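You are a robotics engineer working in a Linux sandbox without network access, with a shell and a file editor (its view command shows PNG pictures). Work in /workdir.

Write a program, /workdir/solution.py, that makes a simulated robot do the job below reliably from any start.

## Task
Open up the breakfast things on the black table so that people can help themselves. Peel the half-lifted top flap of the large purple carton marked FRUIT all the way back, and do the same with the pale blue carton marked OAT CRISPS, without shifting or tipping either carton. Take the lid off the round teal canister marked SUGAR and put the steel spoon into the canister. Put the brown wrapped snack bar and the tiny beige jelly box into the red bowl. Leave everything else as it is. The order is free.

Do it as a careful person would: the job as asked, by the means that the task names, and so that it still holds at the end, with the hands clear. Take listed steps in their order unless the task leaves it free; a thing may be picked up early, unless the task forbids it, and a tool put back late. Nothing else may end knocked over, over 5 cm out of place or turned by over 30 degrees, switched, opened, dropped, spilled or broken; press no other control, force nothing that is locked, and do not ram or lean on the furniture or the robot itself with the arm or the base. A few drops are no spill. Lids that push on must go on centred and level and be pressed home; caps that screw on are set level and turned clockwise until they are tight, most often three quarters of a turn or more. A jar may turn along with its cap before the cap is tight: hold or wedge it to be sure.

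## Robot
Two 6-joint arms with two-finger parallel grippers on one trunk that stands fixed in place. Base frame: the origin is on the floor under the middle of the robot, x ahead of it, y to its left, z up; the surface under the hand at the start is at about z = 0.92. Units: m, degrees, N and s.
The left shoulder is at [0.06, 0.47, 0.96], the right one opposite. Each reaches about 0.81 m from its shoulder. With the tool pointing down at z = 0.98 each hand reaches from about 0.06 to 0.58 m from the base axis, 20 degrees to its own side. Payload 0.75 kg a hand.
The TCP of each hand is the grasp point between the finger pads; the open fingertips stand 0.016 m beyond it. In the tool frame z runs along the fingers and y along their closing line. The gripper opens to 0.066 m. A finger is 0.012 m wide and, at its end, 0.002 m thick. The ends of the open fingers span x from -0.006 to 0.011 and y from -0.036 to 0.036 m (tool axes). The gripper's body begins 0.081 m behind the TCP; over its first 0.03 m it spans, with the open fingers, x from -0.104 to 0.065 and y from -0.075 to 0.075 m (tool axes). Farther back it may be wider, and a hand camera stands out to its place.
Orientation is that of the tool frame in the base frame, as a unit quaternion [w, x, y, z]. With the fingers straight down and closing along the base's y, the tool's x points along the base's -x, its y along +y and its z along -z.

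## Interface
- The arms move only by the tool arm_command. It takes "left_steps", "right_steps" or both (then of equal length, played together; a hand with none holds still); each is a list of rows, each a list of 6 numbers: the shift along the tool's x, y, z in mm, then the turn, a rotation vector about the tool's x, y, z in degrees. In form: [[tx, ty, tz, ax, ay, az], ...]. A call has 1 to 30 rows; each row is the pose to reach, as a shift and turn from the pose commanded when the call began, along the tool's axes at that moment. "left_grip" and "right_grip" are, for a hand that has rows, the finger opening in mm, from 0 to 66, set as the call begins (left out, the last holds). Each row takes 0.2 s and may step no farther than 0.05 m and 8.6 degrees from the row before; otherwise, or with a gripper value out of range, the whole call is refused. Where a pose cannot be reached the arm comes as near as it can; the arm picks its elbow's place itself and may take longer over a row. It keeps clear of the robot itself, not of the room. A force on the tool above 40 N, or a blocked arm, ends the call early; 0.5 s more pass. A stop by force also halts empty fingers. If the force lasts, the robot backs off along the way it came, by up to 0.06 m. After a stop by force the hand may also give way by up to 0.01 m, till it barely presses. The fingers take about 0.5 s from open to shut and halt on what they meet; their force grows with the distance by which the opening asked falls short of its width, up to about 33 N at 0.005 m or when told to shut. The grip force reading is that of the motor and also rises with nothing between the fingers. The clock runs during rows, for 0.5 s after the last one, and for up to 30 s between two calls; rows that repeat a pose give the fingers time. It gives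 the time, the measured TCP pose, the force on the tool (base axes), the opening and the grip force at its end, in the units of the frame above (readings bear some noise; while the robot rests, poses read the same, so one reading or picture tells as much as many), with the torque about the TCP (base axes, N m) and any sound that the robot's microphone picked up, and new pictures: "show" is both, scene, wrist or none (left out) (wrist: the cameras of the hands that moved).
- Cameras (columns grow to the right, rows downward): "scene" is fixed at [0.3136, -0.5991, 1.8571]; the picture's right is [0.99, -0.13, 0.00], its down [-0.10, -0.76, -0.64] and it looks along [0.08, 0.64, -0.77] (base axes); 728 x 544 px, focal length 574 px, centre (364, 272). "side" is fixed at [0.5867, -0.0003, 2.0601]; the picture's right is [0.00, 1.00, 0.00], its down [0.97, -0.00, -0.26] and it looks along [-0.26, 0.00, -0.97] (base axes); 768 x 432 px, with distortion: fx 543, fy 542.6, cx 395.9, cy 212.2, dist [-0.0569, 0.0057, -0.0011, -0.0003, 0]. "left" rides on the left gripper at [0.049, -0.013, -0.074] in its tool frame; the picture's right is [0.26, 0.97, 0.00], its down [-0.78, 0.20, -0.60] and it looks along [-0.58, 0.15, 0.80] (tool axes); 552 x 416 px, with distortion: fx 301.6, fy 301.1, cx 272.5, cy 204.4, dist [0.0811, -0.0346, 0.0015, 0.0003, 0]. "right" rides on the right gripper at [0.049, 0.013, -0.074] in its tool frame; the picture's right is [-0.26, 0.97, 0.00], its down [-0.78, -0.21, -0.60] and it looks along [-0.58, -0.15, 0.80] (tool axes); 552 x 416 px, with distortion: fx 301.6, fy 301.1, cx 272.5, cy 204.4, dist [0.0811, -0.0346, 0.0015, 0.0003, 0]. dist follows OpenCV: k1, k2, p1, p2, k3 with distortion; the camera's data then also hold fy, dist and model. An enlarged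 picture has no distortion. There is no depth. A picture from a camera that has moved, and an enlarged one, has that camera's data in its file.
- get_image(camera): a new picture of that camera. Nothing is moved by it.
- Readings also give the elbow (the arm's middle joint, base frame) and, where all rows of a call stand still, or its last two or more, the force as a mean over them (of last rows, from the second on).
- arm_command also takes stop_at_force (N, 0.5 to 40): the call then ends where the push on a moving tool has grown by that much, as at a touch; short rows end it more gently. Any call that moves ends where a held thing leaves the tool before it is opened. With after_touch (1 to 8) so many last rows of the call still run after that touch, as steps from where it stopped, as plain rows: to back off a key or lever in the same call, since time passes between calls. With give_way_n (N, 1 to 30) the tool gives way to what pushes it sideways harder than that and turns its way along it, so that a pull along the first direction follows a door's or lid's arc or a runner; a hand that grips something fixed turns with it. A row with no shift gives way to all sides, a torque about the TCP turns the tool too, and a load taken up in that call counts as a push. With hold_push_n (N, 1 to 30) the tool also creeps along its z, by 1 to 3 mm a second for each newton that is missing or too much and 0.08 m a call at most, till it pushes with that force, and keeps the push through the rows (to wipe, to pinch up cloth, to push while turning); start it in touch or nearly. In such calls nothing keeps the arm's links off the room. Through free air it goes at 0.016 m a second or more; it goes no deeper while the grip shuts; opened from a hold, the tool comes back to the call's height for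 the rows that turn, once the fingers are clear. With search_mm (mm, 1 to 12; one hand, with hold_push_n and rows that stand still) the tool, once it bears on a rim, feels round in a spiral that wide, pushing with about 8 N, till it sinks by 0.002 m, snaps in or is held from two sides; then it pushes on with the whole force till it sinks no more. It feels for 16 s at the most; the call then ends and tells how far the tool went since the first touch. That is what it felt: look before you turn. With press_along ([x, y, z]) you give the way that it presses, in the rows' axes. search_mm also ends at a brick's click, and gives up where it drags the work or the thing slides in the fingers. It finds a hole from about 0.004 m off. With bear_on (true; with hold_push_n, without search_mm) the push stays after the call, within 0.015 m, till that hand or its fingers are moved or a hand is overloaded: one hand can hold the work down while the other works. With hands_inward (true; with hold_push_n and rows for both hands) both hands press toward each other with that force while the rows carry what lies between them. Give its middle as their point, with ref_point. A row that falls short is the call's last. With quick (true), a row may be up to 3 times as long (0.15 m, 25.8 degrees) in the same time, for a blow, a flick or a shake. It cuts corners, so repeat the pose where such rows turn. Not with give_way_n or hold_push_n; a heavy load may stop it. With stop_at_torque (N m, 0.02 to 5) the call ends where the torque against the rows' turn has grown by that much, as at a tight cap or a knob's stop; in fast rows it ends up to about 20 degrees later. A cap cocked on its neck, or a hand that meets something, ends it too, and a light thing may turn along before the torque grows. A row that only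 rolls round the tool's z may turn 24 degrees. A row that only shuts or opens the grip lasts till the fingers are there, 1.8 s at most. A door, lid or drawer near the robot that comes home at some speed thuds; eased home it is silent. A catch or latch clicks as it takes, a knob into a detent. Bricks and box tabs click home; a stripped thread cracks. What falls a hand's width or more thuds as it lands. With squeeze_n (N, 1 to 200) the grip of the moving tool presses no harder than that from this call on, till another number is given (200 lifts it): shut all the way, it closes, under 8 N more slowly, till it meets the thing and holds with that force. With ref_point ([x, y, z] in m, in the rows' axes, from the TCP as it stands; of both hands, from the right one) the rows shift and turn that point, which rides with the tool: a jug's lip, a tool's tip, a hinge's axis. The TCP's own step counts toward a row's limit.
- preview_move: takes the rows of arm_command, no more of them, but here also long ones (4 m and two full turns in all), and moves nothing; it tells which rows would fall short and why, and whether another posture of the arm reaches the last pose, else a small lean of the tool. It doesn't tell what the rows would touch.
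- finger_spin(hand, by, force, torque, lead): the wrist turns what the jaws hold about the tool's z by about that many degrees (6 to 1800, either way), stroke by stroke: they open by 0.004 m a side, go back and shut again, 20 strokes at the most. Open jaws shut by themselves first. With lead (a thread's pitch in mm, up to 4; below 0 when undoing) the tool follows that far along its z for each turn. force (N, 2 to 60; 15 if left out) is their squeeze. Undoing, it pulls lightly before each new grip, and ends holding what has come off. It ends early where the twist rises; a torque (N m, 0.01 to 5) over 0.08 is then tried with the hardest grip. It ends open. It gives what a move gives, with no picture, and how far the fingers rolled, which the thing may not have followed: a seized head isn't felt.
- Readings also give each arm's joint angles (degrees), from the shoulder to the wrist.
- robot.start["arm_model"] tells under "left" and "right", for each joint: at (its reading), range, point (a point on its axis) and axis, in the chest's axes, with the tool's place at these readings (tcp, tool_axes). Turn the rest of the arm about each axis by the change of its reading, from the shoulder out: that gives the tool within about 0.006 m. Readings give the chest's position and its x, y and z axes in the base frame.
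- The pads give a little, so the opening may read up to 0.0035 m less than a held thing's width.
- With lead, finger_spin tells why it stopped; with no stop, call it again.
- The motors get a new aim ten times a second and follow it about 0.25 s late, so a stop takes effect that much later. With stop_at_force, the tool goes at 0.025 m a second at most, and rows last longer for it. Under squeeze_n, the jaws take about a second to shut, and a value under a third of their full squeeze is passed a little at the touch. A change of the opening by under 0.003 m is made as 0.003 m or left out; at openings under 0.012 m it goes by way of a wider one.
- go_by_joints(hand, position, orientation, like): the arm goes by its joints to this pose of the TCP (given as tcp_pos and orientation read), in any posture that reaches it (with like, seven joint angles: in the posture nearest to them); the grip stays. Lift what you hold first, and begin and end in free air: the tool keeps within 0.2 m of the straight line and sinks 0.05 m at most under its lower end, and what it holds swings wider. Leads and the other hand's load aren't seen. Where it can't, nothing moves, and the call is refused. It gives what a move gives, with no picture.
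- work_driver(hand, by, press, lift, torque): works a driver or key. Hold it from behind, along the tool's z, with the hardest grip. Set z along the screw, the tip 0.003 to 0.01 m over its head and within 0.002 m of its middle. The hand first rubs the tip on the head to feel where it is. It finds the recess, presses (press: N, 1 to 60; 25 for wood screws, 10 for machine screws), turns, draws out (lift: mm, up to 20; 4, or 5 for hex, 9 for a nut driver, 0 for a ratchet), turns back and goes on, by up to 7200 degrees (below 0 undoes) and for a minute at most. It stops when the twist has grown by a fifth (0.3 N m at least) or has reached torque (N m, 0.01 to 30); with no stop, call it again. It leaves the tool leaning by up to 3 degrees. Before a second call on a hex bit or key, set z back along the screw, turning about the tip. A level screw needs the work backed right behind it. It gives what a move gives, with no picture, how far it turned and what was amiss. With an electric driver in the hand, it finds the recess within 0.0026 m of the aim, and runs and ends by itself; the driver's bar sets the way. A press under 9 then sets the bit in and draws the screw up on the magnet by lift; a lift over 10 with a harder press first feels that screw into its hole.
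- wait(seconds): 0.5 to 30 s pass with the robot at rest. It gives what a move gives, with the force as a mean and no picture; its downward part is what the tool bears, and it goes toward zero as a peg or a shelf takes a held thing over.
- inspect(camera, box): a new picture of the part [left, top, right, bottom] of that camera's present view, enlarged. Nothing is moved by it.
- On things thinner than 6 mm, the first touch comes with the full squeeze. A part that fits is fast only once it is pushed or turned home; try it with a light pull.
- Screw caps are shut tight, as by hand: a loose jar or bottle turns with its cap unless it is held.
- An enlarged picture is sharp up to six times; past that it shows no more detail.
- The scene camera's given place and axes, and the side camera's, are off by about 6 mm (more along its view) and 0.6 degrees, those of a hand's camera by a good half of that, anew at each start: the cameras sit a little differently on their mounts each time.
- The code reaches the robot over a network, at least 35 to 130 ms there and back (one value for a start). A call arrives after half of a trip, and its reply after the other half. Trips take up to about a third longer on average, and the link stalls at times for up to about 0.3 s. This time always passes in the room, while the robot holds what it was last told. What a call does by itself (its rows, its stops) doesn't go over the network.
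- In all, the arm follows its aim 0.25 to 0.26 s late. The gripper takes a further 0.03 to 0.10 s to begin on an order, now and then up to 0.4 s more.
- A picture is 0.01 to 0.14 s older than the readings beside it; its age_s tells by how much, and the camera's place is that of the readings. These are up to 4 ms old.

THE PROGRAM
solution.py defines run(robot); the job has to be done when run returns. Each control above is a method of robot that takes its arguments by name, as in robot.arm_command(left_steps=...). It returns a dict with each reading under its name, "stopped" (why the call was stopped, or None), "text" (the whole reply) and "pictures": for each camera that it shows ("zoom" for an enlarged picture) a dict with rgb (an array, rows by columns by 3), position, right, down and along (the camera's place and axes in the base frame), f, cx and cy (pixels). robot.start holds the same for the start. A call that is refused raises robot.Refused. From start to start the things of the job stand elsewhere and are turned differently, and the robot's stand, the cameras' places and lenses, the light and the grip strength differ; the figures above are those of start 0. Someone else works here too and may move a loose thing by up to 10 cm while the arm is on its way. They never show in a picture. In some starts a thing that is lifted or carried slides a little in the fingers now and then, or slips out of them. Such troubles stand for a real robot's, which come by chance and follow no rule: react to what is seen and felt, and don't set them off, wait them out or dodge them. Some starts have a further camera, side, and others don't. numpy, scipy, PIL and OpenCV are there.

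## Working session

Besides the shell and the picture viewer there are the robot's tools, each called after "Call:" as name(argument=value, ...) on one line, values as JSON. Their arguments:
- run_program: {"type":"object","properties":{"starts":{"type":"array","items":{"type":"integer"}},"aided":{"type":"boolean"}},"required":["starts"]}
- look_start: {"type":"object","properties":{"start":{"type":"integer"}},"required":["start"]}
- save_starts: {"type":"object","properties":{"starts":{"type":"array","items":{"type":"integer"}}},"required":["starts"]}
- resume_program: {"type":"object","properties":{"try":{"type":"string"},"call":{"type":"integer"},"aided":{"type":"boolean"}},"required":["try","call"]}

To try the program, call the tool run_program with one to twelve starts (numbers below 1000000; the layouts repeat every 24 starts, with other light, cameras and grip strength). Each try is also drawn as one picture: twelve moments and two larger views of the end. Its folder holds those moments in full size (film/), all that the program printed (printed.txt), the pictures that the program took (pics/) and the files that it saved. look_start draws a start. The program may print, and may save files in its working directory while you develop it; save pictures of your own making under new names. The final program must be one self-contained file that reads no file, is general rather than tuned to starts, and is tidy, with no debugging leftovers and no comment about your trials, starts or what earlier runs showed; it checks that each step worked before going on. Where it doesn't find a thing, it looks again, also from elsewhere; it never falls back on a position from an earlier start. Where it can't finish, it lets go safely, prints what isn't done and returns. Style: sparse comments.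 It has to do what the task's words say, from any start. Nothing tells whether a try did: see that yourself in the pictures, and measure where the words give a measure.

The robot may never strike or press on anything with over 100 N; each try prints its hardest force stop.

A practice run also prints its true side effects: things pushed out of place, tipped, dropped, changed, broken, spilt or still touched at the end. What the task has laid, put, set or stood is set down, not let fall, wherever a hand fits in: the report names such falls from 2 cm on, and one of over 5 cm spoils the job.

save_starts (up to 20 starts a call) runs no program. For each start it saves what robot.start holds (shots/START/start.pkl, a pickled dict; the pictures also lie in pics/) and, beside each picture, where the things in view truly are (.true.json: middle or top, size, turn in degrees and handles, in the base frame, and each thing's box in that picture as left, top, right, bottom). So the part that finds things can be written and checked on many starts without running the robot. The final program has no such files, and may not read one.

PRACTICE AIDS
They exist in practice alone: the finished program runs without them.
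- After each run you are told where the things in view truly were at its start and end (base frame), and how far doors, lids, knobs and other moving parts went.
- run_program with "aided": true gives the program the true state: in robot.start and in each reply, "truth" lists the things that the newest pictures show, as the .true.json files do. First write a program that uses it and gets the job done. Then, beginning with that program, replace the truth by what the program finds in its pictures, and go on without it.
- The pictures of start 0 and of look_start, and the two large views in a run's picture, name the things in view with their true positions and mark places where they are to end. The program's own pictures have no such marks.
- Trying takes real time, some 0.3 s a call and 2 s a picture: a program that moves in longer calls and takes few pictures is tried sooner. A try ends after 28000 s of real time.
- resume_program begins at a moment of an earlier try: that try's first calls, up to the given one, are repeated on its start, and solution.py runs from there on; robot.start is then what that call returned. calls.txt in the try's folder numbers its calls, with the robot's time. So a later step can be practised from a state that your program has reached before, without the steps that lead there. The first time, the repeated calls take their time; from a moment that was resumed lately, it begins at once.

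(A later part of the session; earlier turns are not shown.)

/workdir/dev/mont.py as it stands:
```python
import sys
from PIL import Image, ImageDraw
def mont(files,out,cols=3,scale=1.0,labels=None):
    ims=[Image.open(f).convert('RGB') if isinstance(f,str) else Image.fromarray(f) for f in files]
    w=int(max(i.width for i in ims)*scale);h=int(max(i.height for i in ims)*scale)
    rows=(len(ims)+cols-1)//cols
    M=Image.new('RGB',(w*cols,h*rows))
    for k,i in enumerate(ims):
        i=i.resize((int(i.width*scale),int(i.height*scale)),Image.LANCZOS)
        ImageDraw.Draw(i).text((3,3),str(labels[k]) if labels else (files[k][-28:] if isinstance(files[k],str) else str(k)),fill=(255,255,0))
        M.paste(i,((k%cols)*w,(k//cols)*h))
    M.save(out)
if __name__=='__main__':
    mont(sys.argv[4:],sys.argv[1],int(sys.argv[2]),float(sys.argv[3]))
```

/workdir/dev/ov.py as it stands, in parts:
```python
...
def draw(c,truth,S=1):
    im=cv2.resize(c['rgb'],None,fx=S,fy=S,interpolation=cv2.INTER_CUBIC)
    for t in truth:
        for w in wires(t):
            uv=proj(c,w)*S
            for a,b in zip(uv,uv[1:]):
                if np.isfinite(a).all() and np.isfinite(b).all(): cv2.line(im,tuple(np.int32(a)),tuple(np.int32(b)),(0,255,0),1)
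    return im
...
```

View /workdir/view/a.png

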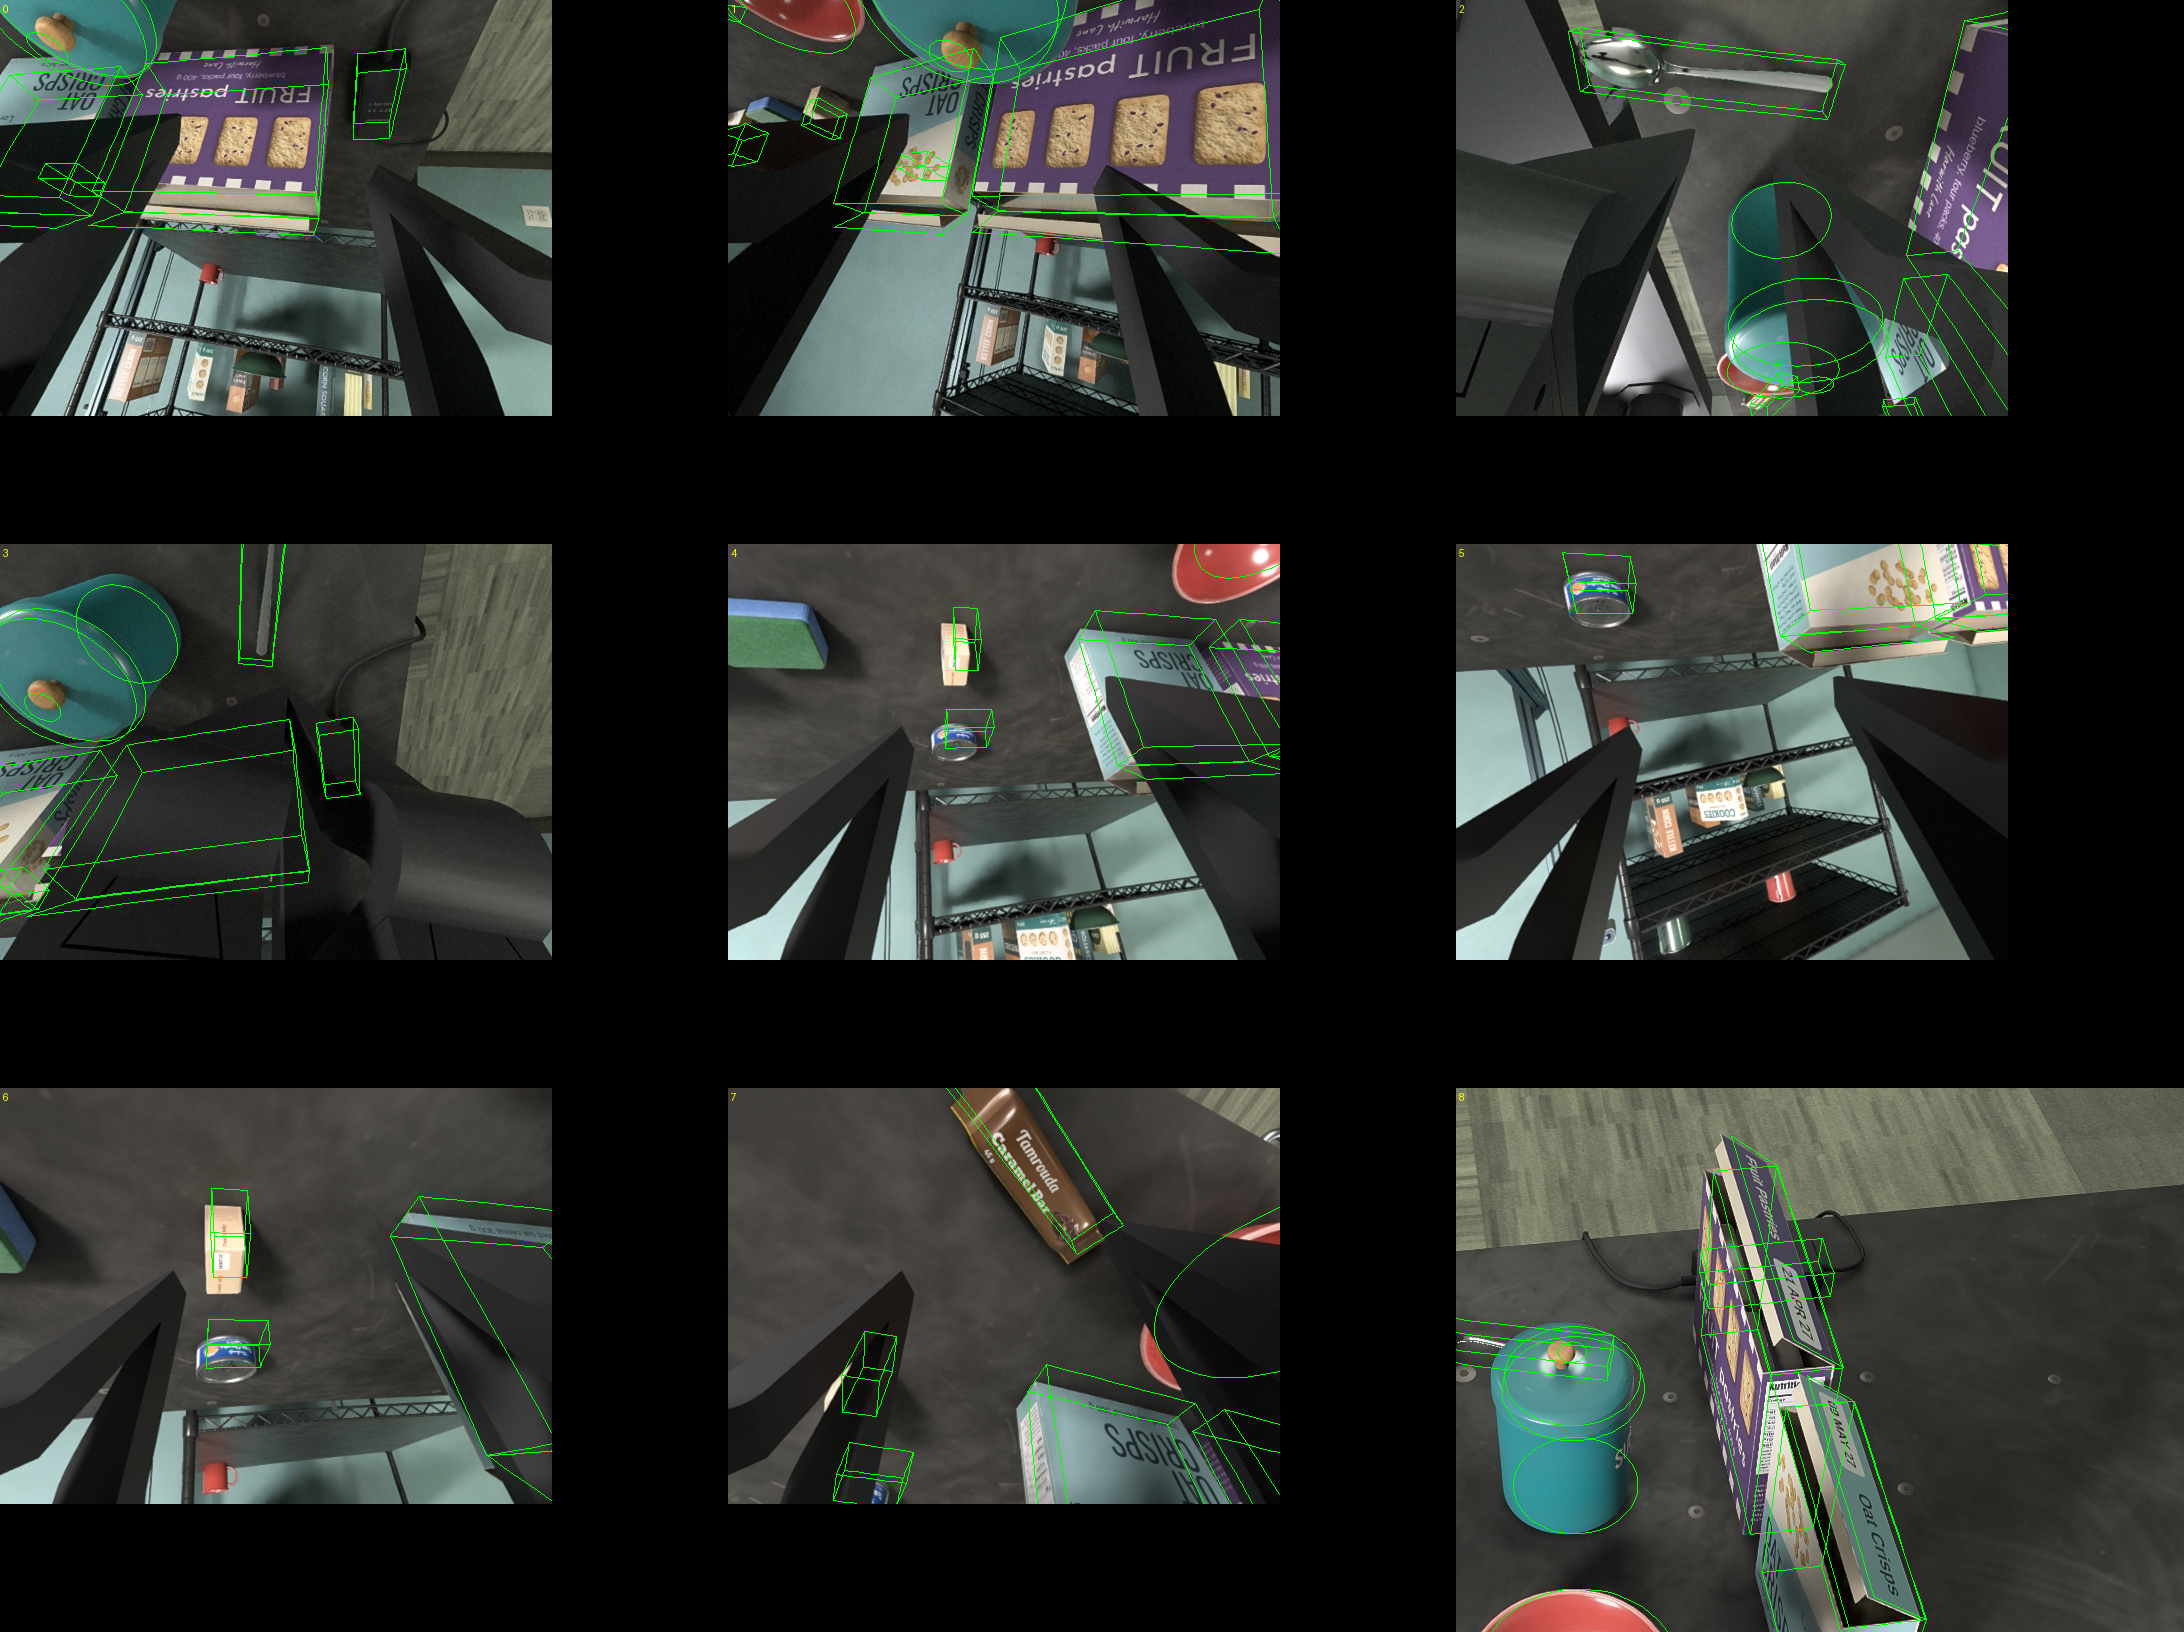

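```bash
cd /workdir
cat > dev/lib0.py <<'E'
import numpy as np, pickle
from scipy.spatial.transform import Rotation as Rot
np.set_printoptions(precision=4,suppress=True)
def quat_R(q): return Rot.from_quat([q[1],q[2],q[3],q[0]]).as_matrix()
def tool(az,pitch,roll=0):
    return (Rot.from_euler('z',az,degrees=True)*Rot.from_euler('y',90+pitch,degrees=True)*Rot.from_euler('z',roll,degrees=True)).as_matrix()
LOG=[]
def T(r,n):
    for t in r.get('truth',[]):
        if t['name']==n: return t
class Arm:
    def __init__(s,robot,h):
        s.robot=robot;s.h=h;s.r=robot.start;s.cmd=s.pose()
    def pose(s): return np.array(s.r[s.h+'_tcp_pos']),quat_R(s.r[s.h+'_orientation'])
    def move(s,p,R=None,grip=None,step=25,hold=2,**kw):
        p0,R0=s.cmd;p=np.array(p,float);R=R0 if R is None else R;h=s.h
        rv=Rot.from_matrix(R0.T@R).as_rotvec(degrees=True);d=R0.T@(p-p0)*1000
        n=int(max(np.linalg.norm(d)/step,np.linalg.norm(rv)/7,0))+1
        rows=[list(np.r_[d,rv]*(k+1)/n) for k in range(n)]
        rows+= [rows[-1]]*hold
        if grip is not None: kw[h+'_grip']=grip
        r=s.r=s.robot.arm_command(**{h+'_steps':rows},**kw)
        s.cmd=(p,R)
        s.e=np.array(r[h+'_tcp_pos'])-p
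        if r['stopped']: s.cmd=s.pose();print('STOP',r['stopped'])
        LOG.append((h,(p,R),r))
        return r
    def settle(s,p,R=None,n=2,**kw):
        show=kw.pop('show','none')
        s.move(p,R,**kw)
        for k in range(n):
            s.move(s.cmd[0]+(np.array(p)-s.pose()[0]),hold=1,show=show if k==n-1 else 'none')
        print('settle',p,np.round((s.pose()[0]-p)*1000,1))
        return s.r
def zoom(robot,cam,P,half):
    c=robot.start['pictures'][cam];Q=(np.array(P)-c['position'])@np.array([c['right'],c['down'],c['along']]).T
    u,v=c['f']*Q[0]/Q[2]+c['cx'],c['f']*Q[1]/Q[2]+c['cy']
    H,W=c['rgb'].shape[:2]
    r=robot.inspect(camera=cam,box=[int(max(0,u-half*4/3)),int(max(0,v-half)),int(min(W,u+half*4/3)),int(min(H,v+half))]);LOG.append(('zoom',None,r));return r
E
cat > dev/e1.py <<'E'
def run(robot):
    LOG.append(('start',None,robot.start))
    for h,n,sg in(('left','pastry box',1),('right','oat cereal box',-1)):
        A=Arm(robot,h);f=T(robot.start,n+' flap');H=np.array(f['pivot'])+[0,.04*sg,0]
        R=tool(-15*sg,40);tip=R@[.0025,0,.016]
        A.move([.38,.33*sg,1.2],R,grip=0)
        A.settle(H+[-.075,0,.014]-tip,show='both')
        pts=[(-.055,.014),(-.04,.014),(-.03,.022),(-.015,.032),(0,.035),(.015,.032),(.026,.024),(.032,.018),(.034,.013),(.036,.009),(.036,.005),(.036,.001),(.034,.012),(.03,.025),(.02,.045),(-.01,.08)]
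        for x,z in pts:
            r=A.move(H+[x,0,z]-tip,step=6,hold=1,show='both' if z in(.022,.013,.001) else 'none')
            t=T(r,n+' flap')
            print((x,z),np.round((A.pose()[0]+A.pose()[1]@[.0025,0,.016]-H)*1000,1),r[h+'_force'],t['now'],t['pivot'],t['axis'])
            if z==.001: zoom(robot,'scene',H,50)
        r=robot.wait(seconds=5);print(T(r,n+' flap')['now'])
        A.move([.38,.33*sg,1.22],R)
        A.move([.3,.47*sg,1.16],tool(0,90),grip=66)
    zoom(robot,'scene',[.55,.1,1.1],80)
    A=Arm(robot,'left');A.r=robot.wait(seconds=.5);A.cmd=A.pose()
    k=np.array(T(robot.start,'lid')['handles'][0]);R=tool(-40,70)
    A.move([.33,.3,1.17],R)
    A.settle(k-R[:,2]*.06,show='both')
    A.settle(k+[0,0,.004],show='both')
    r=A.move(A.cmd[0],grip=0,hold=5,show='both');print(r['left_opening'],r['left_grasp_force'])
    r=A.move(A.cmd[0]+[0,0,.06],step=8,show='both');print(r['left_opening'],r['left_grasp_force'],T(r,'lid'),T(r,'canister'))
    r=A.move([.44,.40,1.14],tool(-10,70),show='both');print(T(r,'lid'))
    zoom(robot,'side',[.386,.162,1.05],45);zoom(robot,'scene',[.386,.162,1.05],45);zoom(robot,'scene',[.44,.4,1.14],60)
    r=A.move([.44,.40,.98]);print(r['left_force'])
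    r=A.move([.44,.40,.95],step=3,stop_at_force=5,show='both');print(r['left_force'],A.pose()[0],T(r,'lid'))
    r=A.move(A.cmd[0],grip=50,hold=3);A.move(A.cmd[0]+[0,0,.2],grip=66)
    A.move([.33,.22,1.17],tool(-40,90),show='both')
    pickle.dump(LOG,open('log.pkl','wb'))
E
cat dev/lib0.py dev/e1.py > solution.py
```

```text
(no output)
```

Call:
run_program(starts=[0], aided=true)

```text
start 0: the program ran to its end; ended at 112 s after 68 calls; force stops 0; side effects: oat box flap was not taken as far as it goes; picture: runs/004_start0/film.png
truly, at the start (base frame, m): pastry box flap middle [0.552, 0.208, 1.13], turned to 39.6 degrees (shut 0.0, open 170.0); oat cereal box flap middle [0.552, -0.042, 1.135], turned to 39.8 degrees (shut 0.0, open 170.0); canister middle [0.386, 0.162, 0.987], turned 76.0 degrees; spoon middle [0.343, 0.324, 0.929], turned 164.0 degrees; snack bar middle [0.341, -0.225, 0.931], turned 60.0 degrees; bowl middle [0.364, -0.055, 0.946], turned 172.0 degrees; jelly box middle [0.565, -0.3, 0.945], turned -176.0 degrees; lid middle [0.386, 0.162, 1.063], turned 76.0 degrees; sponge middle [0.57, -0.495, 0.936]; pastry pack middle [0.539, 0.262, 0.994], turned -90.0 degrees; raisin box middle [0.347, -0.788, 0.987], turned 0.0 degrees; pastry pack middle [0.561, 0.262, 0.994], turned -90.0 degrees; camera power brick middle [0.595, 0.385, 0.935], turned -90.0 degrees; pastry box middle [0.55, 0.208, 1.015], turned -90.0 degrees; shortbread box middle [0.583, -0.675, 0.957], turned -87.0 degrees; can of soup middle [0.478, -0.79, 0.975], turned -70.0 degrees
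truly, at the end (base frame, m): pastry box flap middle [0.607, 0.208, 1.117], turned to 170.0 degrees (shut 0.0, open 170.0); oat cereal box flap middle [0.583, -0.042, 1.145], turned to 110.1 degrees (shut 0.0, open 170.0); canister middle [0.385, 0.16, 0.987], turned 76.0 degrees; spoon middle [0.343, 0.324, 0.929], turned 164.0 degrees; snack bar middle [0.341, -0.225, 0.931], turned 60.0 degrees; bowl middle [0.364, -0.055, 0.946], turned 172.0 degrees; jelly box middle [0.565, -0.3, 0.945], turned -176.0 degrees; pastry box middle [0.55, 0.208, 1.015], turned -90.0 degrees; pastry pack middle [0.539, 0.262, 0.994], turned -90.0 degrees; pastry pack middle [0.539, 0.154, 0.994], turned -90.0 degrees; pastry pack middle [0.561, 0.262, 0.994], turned -90.0 degrees; pastry pack middle [0.561, 0.154, 0.994], turned -90.0 degrees; lid middle [0.437, 0.393, 0.946], turned 105.0 degrees; sponge middle [0.57, -0.495, 0.936]; raisin box middle [0.347, -0.788, 0.987], turned 0.0 degrees; oat cereal box middle [0.55, -0.042, 1.019], turned -90.0 degrees
truly, parts that move: pastry box flap turns from 0 (shut) to 170 (open) degrees: 39.6 at the start, 39.6 to 170 on the way, 170 at the end; oat cereal box flap turns from 0 (shut) to 170 (open) degrees: 39.8 at the start, 39.8 to 110.1 on the way, 110.1 at the end; left table drawer slides from 0 (shut) to 330 (open) mm: 0 at the start, 0 to 0 on the way, 0 at the end
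3   9.7] [-14.5, -15.6, -9.3] 39.8 [0.574, -0.042, 1.118] [0.0, 1.0, 0.0]
(-0.04, 0.014) [-41.8   1.9  12.6] [-15.3, -14.5, -9.8] 39.8 [0.582, -0.042, 1.118] [0.0, 1.0, 0.0]
(-0.03, 0.022) [-31.9   2.4  18.2] [-17.8, -18.9, -12.1] 42.8 [0.586, -0.042, 1.118] [0.0, 1.0, 0.0]
(-0.015, 0.032) [-16.3   2.4  28.2] [-18.5, -18.7, -13.2] 58.2 [0.593, -0.042, 1.117] [0.0, 1.0, 0.0]
(0, 0.035) [-1.3  2.5 31.3] [-19.8, -19.3, -15.3] 65.0 [0.601, -0.042, 1.116] [0.0, 1.0, 0.0]
(0.015, 0.032) [13.8  2.9 28.3] [-4.1, -2.4, 0.9] 80.7 [0.601, -0.042, 1.116] [0.0, 1.0, 0.0]
(0.026, 0.024) [19.5  0.5 24.9] [-2.0, -0.4, 3.9] 95.5 [0.596, -0.042, 1.117] [0.0, 1.0, 0.0]
(0.032, 0.018) [25.2  0.7 18.7] [-2.6, -0.2, 1.8] 95.6 [0.602, -0.042, 1.116] [0.0, 1.0, 0.0]
(0.034, 0.013) [27.6  1.2 14.9] [-2.7, -1.2, 3.6] 95.6 [0.605, -0.042, 1.116] [0.0, 1.0, 0.0]
(0.036, 0.009) [30.8  2.2  6.1] [-7.9, -5.8, -2.1] 95.6 [0.615, -0.042, 1.114] [0.0, 1.0, 0.0]
(0.036, 0.005) [33.4  2.8 -3.2] [17.2, 15.5, 13.2] 95.4 [0.62, -0.042, 1.112] [0.0, 1.0, 0.0]
(0.036, 0.001) [32.2  2.2 -2.7] [11.3, 11.5, 12.6] 95.4 [0.618, -0.042, 1.113] [0.0, 1.0, 0.0]
(0.034, 0.012) [30.3 -0.  10.2] [-11.0, -10.8, -5.8] 95.4 [0.609, -0.042, 1.115] [0.0, 1.0, 0.0]
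(0.03, 0.025) [28.7  1.1 10.7] [1.6, 1.9, -1.5] 95.4 [0.607, -0.042, 1.115] [0.0, 1.0, 0.0]
(0.02, 0.045) [24.2  1.8  7. ] [0.3, -0.5, -5.9] 95.4 [0.604, -0.042, 1.116] [0.0, 1.0, 0.0]
(-0.01, 0.08) [-5.1  3.1 37.7] [5.1, 5.5, -3.5] 110.1 [0.575, -0.042, 1.118] [0.0, 1.0, 0.0]
110.1
settle [0.3703 0.1752 1.1364] [ 1.2 -1.5  0.7]
settle [0.386 0.162 1.084] [-0.5  0.1 -0.4]
0.0199 33.3
0.0199 33.1 {'name': 'lid', 'centre': [0.385, 0.161, 1.116], 'size': [0.112, 0.112, 0.044], 'yaw': 77.0, 'tilt': 0, 'foot_top_z': [1.094, 1.139], 'handles': [[0.386, 0.161, 1.134]]} {'name': 'canister', 'centre': [0.385, 0.16, 0.987], 'size': [0.106, 0.106, 0.135], 'yaw': 76.0, 'tilt': 0, 'foot_top_z': [0.92, 1.055]}
{'name': 'lid', 'centre': [0.443, 0.397, 1.109], 'size': [0.112, 0.112, 0.044], 'yaw': 106.0, 'tilt': 1, 'foot_top_z': [1.086, 1.132], 'handles': [[0.443, 0.398, 1.126]]}
[1.6, -0.1, 6.1]
STOP stopped in row 8 (left hand): the force on the tool changed by as much as was asked; the commanded pose now lies on the row's line, as far along as the tool got
[-6.0, -0.8, -3.6] [0.4381 0.3969 0.9682] {'name': 'lid', 'centre': [0.438, 0.396, 0.946], 'size': [0.112, 0.112, 0.044], 'yaw': 106.0, 'tilt': 1, 'foot_top_z': [0.923, 0.97], 'handles': [[0.437, 0.396, 0.964]]}
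```

```bash
cd /workdir; head -22 runs/004_start0/printed.txt | cut -c1-120; ls runs/004_start0/pics | grep png | tr '\n' ' '; python3 dev/mont.py view/a.png 3 0.8 $(ls runs/004_start0/pics/*_zoom.png)
```

```text
settle [0.4917 0.2508 1.1372] [ 0.7 -0.5  1.8]
(-0.055, 0.014) [-58.7  -0.1  10. ] [-12.2, 6.3, -6.2] 39.6 [0.577, 0.208, 1.111] [0.0, 1.0, 0.0]
(-0.04, 0.014) [-43.1  -0.1  11.5] [-13.8, 6.8, -7.3] 40.0 [0.578, 0.208, 1.111] [0.0, 1.0, 0.0]
(-0.03, 0.022) [-32.5  -0.9  20.8] [-14.6, 6.7, -8.6] 57.4 [0.578, 0.208, 1.111] [0.0, 1.0, 0.0]
(-0.015, 0.032) [-17.7  -1.3  31.2] [-14.4, 5.7, -8.6] 78.3 [0.578, 0.208, 1.111] [0.0, 1.0, 0.0]
(0, 0.035) [-2.4 -0.5 32.2] [-15.8, 8.2, -10.2] 98.1 [0.577, 0.208, 1.111] [0.0, 1.0, 0.0]
(0.015, 0.032) [12.9 -1.  29.3] [-17.1, 6.3, -10.6] 114.2 [0.577, 0.208, 1.111] [0.0, 1.0, 0.0]
(0.026, 0.024) [23.  -1.1 19.8] [-14.2, 5.7, -6.2] 138.5 [0.577, 0.208, 1.111] [0.0, 1.0, 0.0]
(0.032, 0.018) [29.  -0.7 14.3] [-14.6, 5.5, -5.9] 157.0 [0.577, 0.208, 1.111] [0.0, 1.0, 0.0]
(0.034, 0.013) [32.4 -1.1 12.6] [-4.5, 1.1, 1.3] 162.1 [0.577, 0.208, 1.111] [0.0, 1.0, 0.0]
(0.036, 0.009) [34.7 -1.5 10.6] [-1.0, -0.7, 4.5] 167.3 [0.577, 0.208, 1.111] [0.0, 1.0, 0.0]
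(0.036, 0.005) [35.6 -1.6  8.9] [5.2, -3.0, 9.7] 170.0 [0.578, 0.208, 1.111] [0.0, 1.0, 0.0]
(0.036, 0.001) [38.2 -1.6  8.2] [15.2, -7.6, 15.4] 170.0 [0.58, 0.208, 1.111] [0.0, 1.0, 0.0]
(0.034, 0.012) [34.6 -1.4  8.9] [-8.4, 2.2, -5.8] 170.0 [0.577, 0.208, 1.111] [0.0, 1.0, 0.0]
(0.03, 0.025) [31.8  1.  13.9] [-10.5, 4.9, -9.0] 170.0 [0.577, 0.208, 1.111] [0.0, 1.0, 0.0]
(0.02, 0.045) [25.4 -1.4 19.8] [0.1, 0.6, -8.6] 170.0 [0.577, 0.208, 1.111] [0.0, 1.0, 0.0]
(-0.01, 0.08) [-3.8 -3.2 57.4] [0.0, 0.4, -8.8] 170.0 [0.577, 0.208, 1.111] [0.0, 1.0, 0.0]
170.0
settle [ 0.4887 -0.0848  1.1442] [-0.4  0.7  1. ]
(-0.055, 0.014) [-57.3   1.3   9.7] [-14.5, -15.6, -9.3] 39.8 [0.574, -0.042, 1.118] [0.0, 1.0, 0.0]
(-0.04, 0.014) [-41.8   1.9  12.6] [-15.3, -14.5, -9.8] 39.8 [0.582, -0.042, 1.118] [0.0, 1.0, 0.0]
(-0.03, 0.022) [-31.9   2.4  18.2] [-17.8, -18.9, -12.1] 42.8 [0.586, -0.042, 1.118] [0.0, 1.0, 0.0]
000_left.png 000_right.png 000_scene.png 000_side.png 005_left.png 005_scene.png 008_left.png 008_scene.png 015_left.png 015_scene.png 018_left.png 018_scene.png 019_zoom.png 034_right.png 034_scene.png 037_right.png 037_scene.png 044_right.png 044_scene.png 047_right.png 047_scene.png 048_zoom.png 059_zoom.png 065_left.png 065_scene.png 068_left.png 068_scene.png 069_left.png 069_scene.png 070_left.png 070_scene.png 071_left.png 071_scene.png 072_zoom.png 073_zoom.png 074_zoom.png 076_left.png 076_scene.png 079_left.png 079_scene.png 
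```

View /workdir/view/a.png

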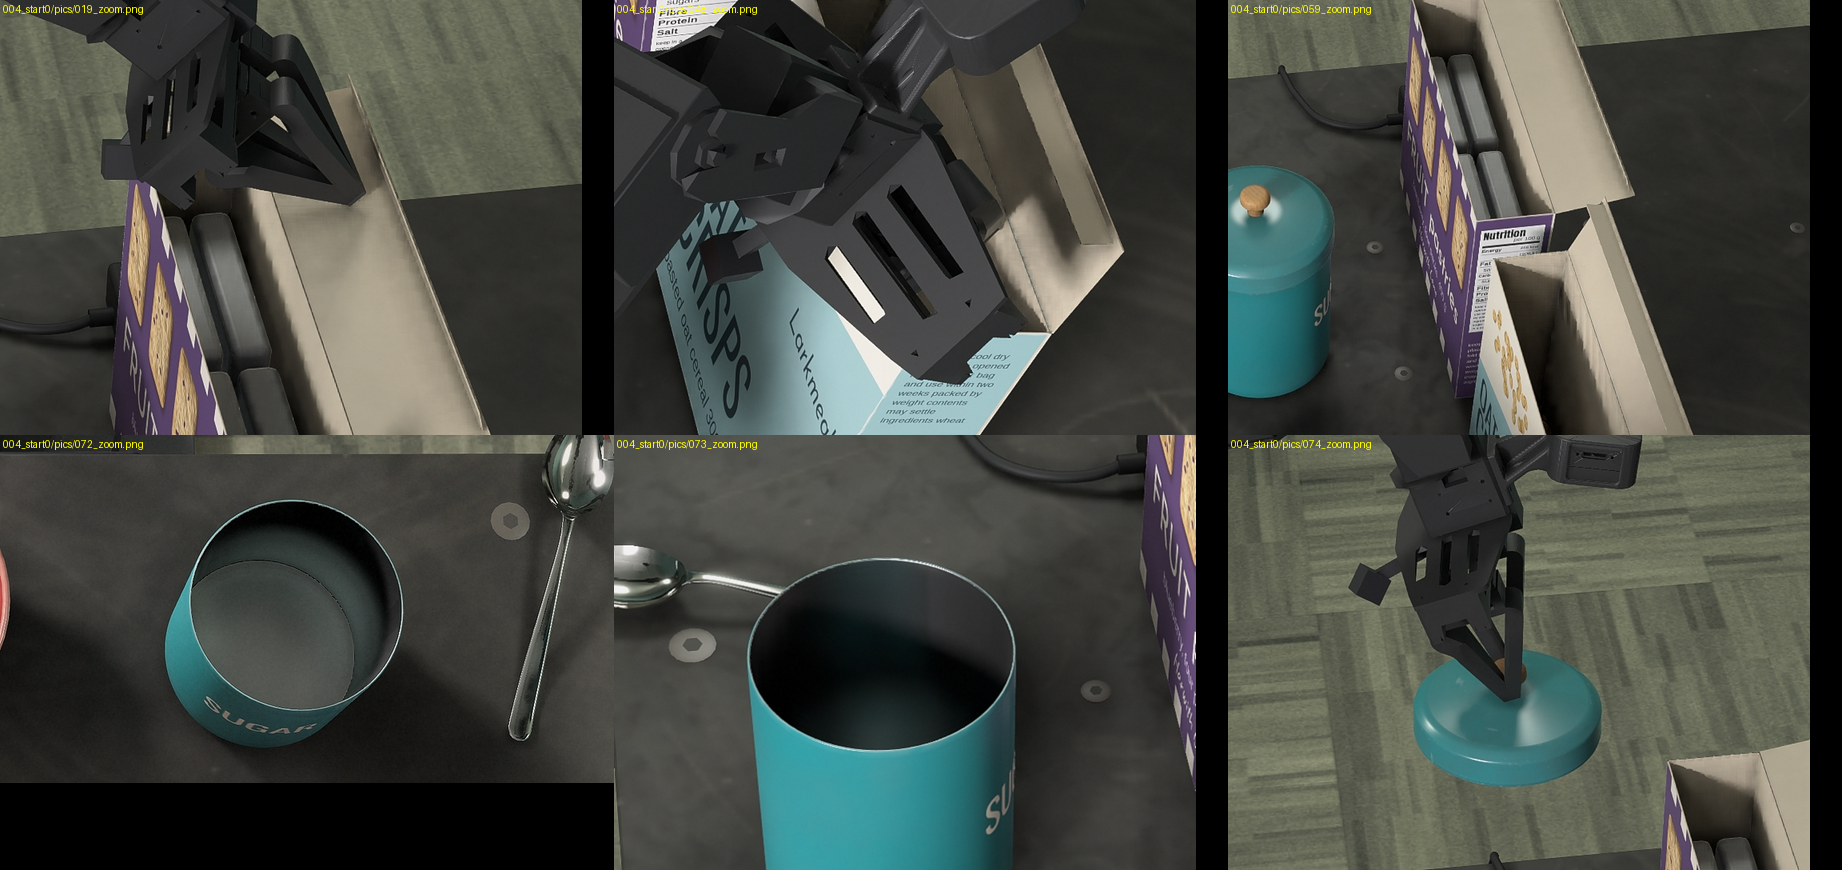

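```bash
cd /workdir; cat > dev/t.py <<'E'
import sys; sys.path.insert(0,'dev')
from ov import *
L=pickle.load(open('runs/004_start0/log.pkl','rb'))
ims=[draw(r['pictures'][h],r['truth']) for h,_,r in L if h in r['pictures'] and h!='zoom']
print(len(ims))
mont([ims[i] for i in(0,1,2,4,5,6,8,9,11)],'view/a.png',3)
E
python3 dev/t.py
```

```text
15
```

View /workdir/view/a.png

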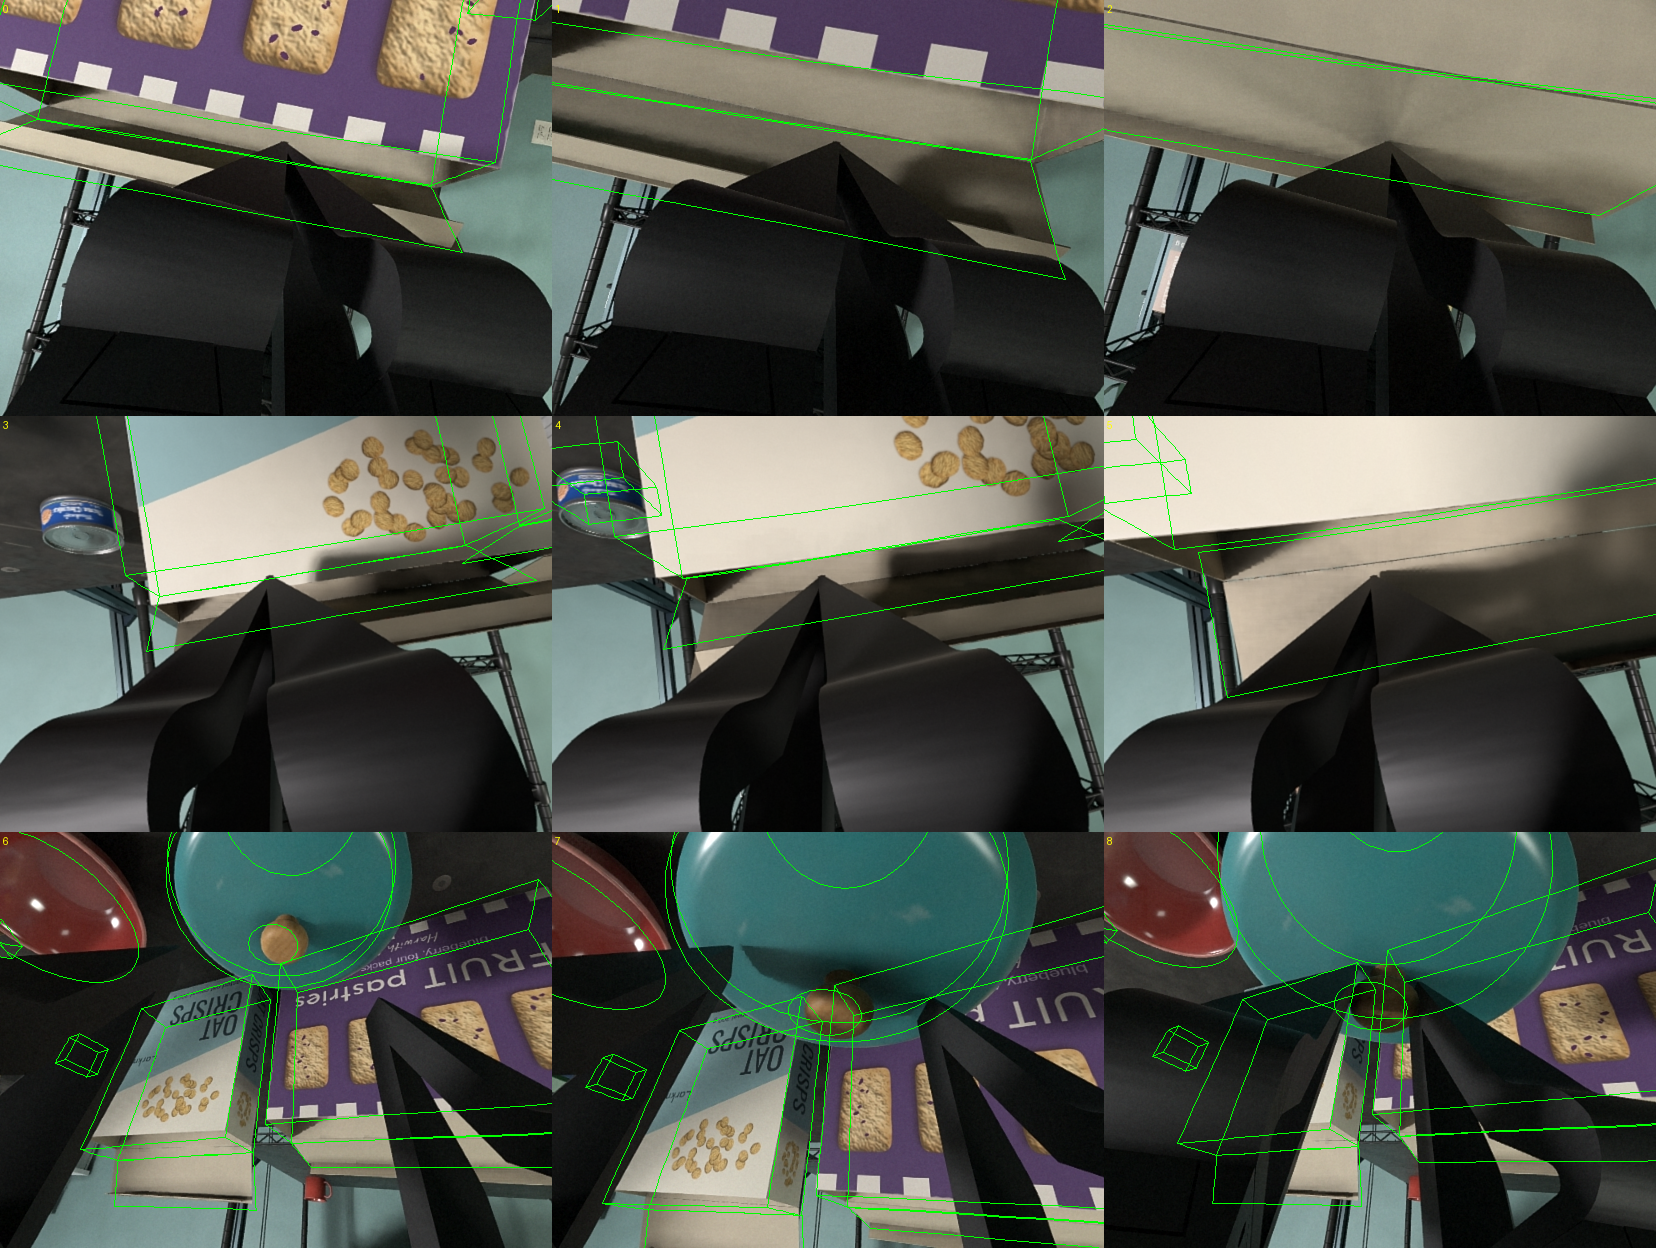

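```bash
cd /workdir
cat > dev/e2.py <<'E'
def run(robot):
    LOG.append(('start',None,robot.start))
    for h,n,sg in(('left','pastry box',1),('right','oat cereal box',-1)):
        A=Arm(robot,h);f=T(robot.start,n+' flap');H=np.array(f['pivot'])+[0,.02*sg,0]
        A.move([.36,.36*sg,1.2],tool(-15*sg,70))
        for d,az,p,ro in [((-.19,.05,.06),-20,80,0),((-.16,.03,.06),-20,70,0),((-.13,0,.06),-20,60,0),((-.1,0,.06),-20,55,0),((-.1,0,.03),-20,55,0),((-.1,0,.06),-20,55,0),((-.13,0,.06),-20,55,0),((-.1,0,.06),-20,55,0),
            ((-.1,.03,.06),-20,55,0),((-.1,0,.06),-20,55,0),((-.1,0,.06),-20,45,0),((-.1,0,.06),-20,55,0),((-.1,0,.06),0,55,0),((-.1,0,.06),-35,55,0),((-.1,0,.06),-20,55,30),((-.1,0,.06),-20,55,-30),((-.085,0,.03),-15,40,0),((-.2,.1,.04),-30,70,0),((-.24,.15,.04),-40,60,0)]:
            A.move(H+np.array(d)*[1,sg,1],tool(az*sg,p,ro*sg),show='wrist')
        A.move([.3,.47*sg,1.16],tool(0,90),grip=66)
    pickle.dump(LOG,open('log.pkl','wb'))
E
cat dev/lib0.py dev/e2.py > solution.py
```

```text
(no output)
```

Call:
run_program(starts=[0,7,21], aided=true)

```text
start 0: the program ran to its end; ended at 72 s after 42 calls; force stops 0; side effects: pastry box flap was not taken as far as it goes; oat box flap was not taken as far as it goes; picture: runs/005_start0/film.png
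truly, at the start (base frame, m): pastry box flap middle [0.552, 0.208, 1.13], turned to 39.6 degrees (shut 0.0, open 170.0); oat cereal box flap middle [0.552, -0.042, 1.135], turned to 39.8 degrees (shut 0.0, open 170.0); canister middle [0.386, 0.162, 0.987], turned 76.0 degrees; spoon middle [0.343, 0.324, 0.929], turned 164.0 degrees; snack bar middle [0.341, -0.225, 0.931], turned 60.0 degrees; bowl middle [0.364, -0.055, 0.946], turned 172.0 degrees; jelly box middle [0.565, -0.3, 0.945], turned -176.0 degrees; lid middle [0.386, 0.162, 1.063], turned 76.0 degrees; sponge middle [0.57, -0.495, 0.936]; pastry pack middle [0.539, 0.262, 0.994], turned -90.0 degrees; raisin box middle [0.347, -0.788, 0.987], turned 0.0 degrees; pastry pack middle [0.561, 0.262, 0.994], turned -90.0 degrees; camera power brick middle [0.595, 0.385, 0.935], turned -90.0 degrees; pastry box middle [0.55, 0.208, 1.015], turned -90.0 degrees; shortbread box middle [0.583, -0.675, 0.957], turned -87.0 degrees; can of soup middle [0.478, -0.79, 0.975], turned -70.0 degrees
truly, at the end (base frame, m): pastry box flap middle [0.552, 0.208, 1.13], turned to 39.6 degrees (shut 0.0, open 170.0); oat cereal box flap middle [0.552, -0.042, 1.135], turned to 39.8 degrees (shut 0.0, open 170.0); canister middle [0.386, 0.162, 0.987], turned 76.0 degrees; spoon middle [0.343, 0.324, 0.929], turned 164.0 degrees; snack bar middle [0.341, -0.225, 0.931], turned 60.0 degrees; bowl middle [0.364, -0.055, 0.946], turned 172.0 degrees; jelly box middle [0.565, -0.3, 0.945], turned -176.0 degrees; sponge middle [0.57, -0.495, 0.936]; shortbread box middle [0.583, -0.675, 0.957], turned -87.0 degrees; raisin box middle [0.347, -0.788, 0.987], turned 0.0 degrees; lid middle [0.386, 0.162, 1.063], turned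 76.0 degrees; can of soup middle [0.478, -0.79, 0.975], turned -70.0 degrees; pastry pack middle [0.539, 0.262, 0.994], turned -90.0 degrees; pastry pack middle [0.561, 0.262, 0.994], turned -90.0 degrees; camera power brick middle [0.595, 0.385, 0.935], turned -90.0 degrees; pastry box middle [0.55, 0.208, 1.015], turned -90.0 degrees
truly, parts that move: pastry box flap turns from 0 (shut) to 170 (open) degrees: 39.6 at the start, 39.6 to 39.6 on the way, 39.6 at the end; oat cereal box flap turns from 0 (shut) to 170 (open) degrees: 39.8 at the start, 39.8 to 39.8 on the way, 39.8 at the end; left table drawer slides from 0 (shut) to 330 (open) mm: 0 at the start, 0 to 0 on the way, 0 at the end

start 7: the program ran to its end; ended at 72 s after 42 calls; force stops 0; side effects: pastry box flap was not taken as far as it goes; oat box flap was not taken as far as it goes; picture: runs/005_start7/film.png
truly, at the start (base frame, m): pastry box flap middle [0.587, 0.08, 1.13], turned to 39.6 degrees (shut 0.0, open 170.0); oat cereal box flap middle [0.587, -0.17, 1.135], turned to 39.8 degrees (shut 0.0, open 170.0); canister middle [0.346, 0.02, 0.987], turned -109.0 degrees; spoon middle [0.425, 0.13, 0.929], turned 0.0 degrees; snack bar middle [0.339, -0.364, 0.931], turned 74.0 degrees; bowl middle [0.455, -0.159, 0.946], turned 98.0 degrees; jelly box middle [0.461, -0.39, 0.945], turned -2.0 degrees; sponge middle [0.57, -0.495, 0.936]; raisin box middle [0.347, -0.788, 0.987], turned 0.0 degrees; camera power brick middle [0.595, 0.385, 0.935], turned -90.0 degrees; shortbread box middle [0.583, -0.675, 0.957], turned -87.0 degrees; can of soup middle [0.478, -0.79, 0.975], turned -70.0 degrees; right table drawer middle [0.425, -0.58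, 0.781], slid to 0.0 (shut 0.0, open 0.33); camera mains cord middle [0.416, 0.474, 0.761]; oat cereal box middle [0.585, -0.17, 1.019], turned -90.0 degrees
truly, at the end (base frame, m): pastry box flap middle [0.587, 0.08, 1.13], turned to 39.6 degrees (shut 0.0, open 170.0); oat cereal box flap middle [0.587, -0.17, 1.135], turned to 39.8 degrees (shut 0.0, open 170.0); canister middle [0.346, 0.02, 0.987], turned -109.0 degrees; spoon middle [0.425, 0.13, 0.929], turned 0.0 degrees; snack bar middle [0.339, -0.364, 0.931], turned 74.0 degrees; bowl middle [0.455, -0.159, 0.946], turned 98.0 degrees; jelly box middle [0.461, -0.39, 0.945], turned -2.0 degrees; camera power brick middle [0.595, 0.385, 0.935], turned -90.0 degrees; sponge middle [0.57, -0.495, 0.936]; raisin box middle [0.347, -0.788, 0.987], turned 0.0 degrees; camera low-voltage lead middle [0.687, 0.442, 0.913]; camera mains cord middle [0.416, 0.474, 0.761]; shortbread box middle [0.583, -0.675, 0.957], turned -87.0 degrees; can of soup middle [0.478, -0.79, 0.975], turned -70.0 degrees; right table drawer middle [0.425, -0.58, 0.781], slid to 0.0 (shut 0.0, open 0.33); oat cereal box middle [0.585, -0.17, 1.019], turned -90.0 degrees
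truly, parts that move: pastry box flap turns from 0 (shut) to 170 (open) degrees: 39.6 at the start, 39.6 to 39.6 on the way, 39.6 at the end; oat cereal box flap turns from 0 (shut) to 170 (open) degrees: 39.8 at the start, 39.8 to 39.8 on the way, 39.8 at the end; right table drawer slides from 0 (shut) to 330 (open) mm: 0 at the start, 0 to 0 on the way, 0 at the end

start 21: the program ran to its end; ended at 74 s after 42 calls; force stops 0; side effects: pastry box flap was not taken as far as it goes; oat box flap was not taken as far as it goes; picture: runs/005_start21/film.png
truly, at the start (base frame, m): pastry box flap middle [0.602, 0.149, 1.13], turned to 39.6 degrees (shut 0.0, open 170.0); oat cereal box flap middle [0.602, -0.101, 1.135], turned to 39.8 degrees (shut 0.0, open 170.0); canister middle [0.385, 0.081, 0.987], turned 176.0 degrees; spoon middle [0.4, 0.25, 0.929], turned 153.0 degrees; snack bar middle [0.397, -0.324, 0.931], turned 137.0 degrees; bowl middle [0.446, -0.09, 0.946], turned -167.0 degrees; jelly box middle [0.671, -0.203, 0.945], turned 8.0 degrees; sponge middle [0.62, -0.545, 0.936]; lid middle [0.385, 0.081, 1.063], turned 176.0 degrees; raisin box middle [0.397, -0.838, 0.987], turned 0.0 degrees; pastry pack middle [0.589, 0.203, 0.994], turned -90.0 degrees; camera power brick middle [0.645, 0.335, 0.935], turned -90.0 degrees; camera mains cord middle [0.466, 0.424, 0.761]; right table drawer middle [0.475, -0.63, 0.781], slid to 0.0 (shut 0.0, open 0.33)
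truly, at the end (base frame, m): pastry box flap middle [0.602, 0.149, 1.13], turned to 39.6 degrees (shut 0.0, open 170.0); oat cereal box flap middle [0.602, -0.101, 1.135], turned to 39.8 degrees (shut 0.0, open 170.0); canister middle [0.385, 0.081, 0.987], turned 176.0 degrees; spoon middle [0.4, 0.25, 0.929], turned 153.0 degrees; snack bar middle [0.397, -0.324, 0.931], turned 137.0 degrees; bowl middle [0.446, -0.09, 0.946], turned -167.0 degrees; jelly box middle [0.671, -0.203, 0.945], turned 8.0 degrees; sponge middle [0.62, -0.545, 0.936]; shortbread box middle [0.633, -0.725, 0.957], turned -87.0 degrees; can of soup middle [0.528, -0.84, 0.975], turned -70.0 degrees; lid middle [0.385, 0.081, 1.063], turned 176.0 degrees; pastry pack middle [0.589, 0.203, 0.994], turned -90.0 degrees; camera power brick middle [0.645, 0.335, 0.935], turned -90.0 degrees; camera mains cord middle [0.466, 0.424, 0.761]
truly, parts that move: pastry box flap turns from 0 (shut) to 170 (open) degrees: 39.6 at the start, 39.6 to 39.6 on the way, 39.6 at the end; oat cereal box flap turns from 0 (shut) to 170 (open) degrees: 39.8 at the start, 39.8 to 39.8 on the way, 39.8 at the end; right table drawer slides from 0 (shut) to 330 (open) mm: 0 at the start, 0 to 0 on the way, 0 at the end; left table drawer slides from 0 (shut) to 330 (open) mm: 0 at the start, 0 to 0 on the way, 0 at the end
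```

```bash
cd /workdir; cat > dev/t.py <<'E'
import sys; sys.path.insert(0,'dev')
from ov import *
ims=[]
for s,ii in((0,(0,2,3)),(7,(1,2,3))):
  L=pickle.load(open(f'runs/005_start{s}/log.pkl','rb'))
  for hh in('left','right'):
    a=[r['pictures'][h]['rgb'] for h,_,r in L if h in r['pictures'] and h==hh]
    ims+=[a[i] for i in ii]
mont(ims,'view/a.png',3,.85)
E
python3 dev/t.py
```

```text
(no output)
```

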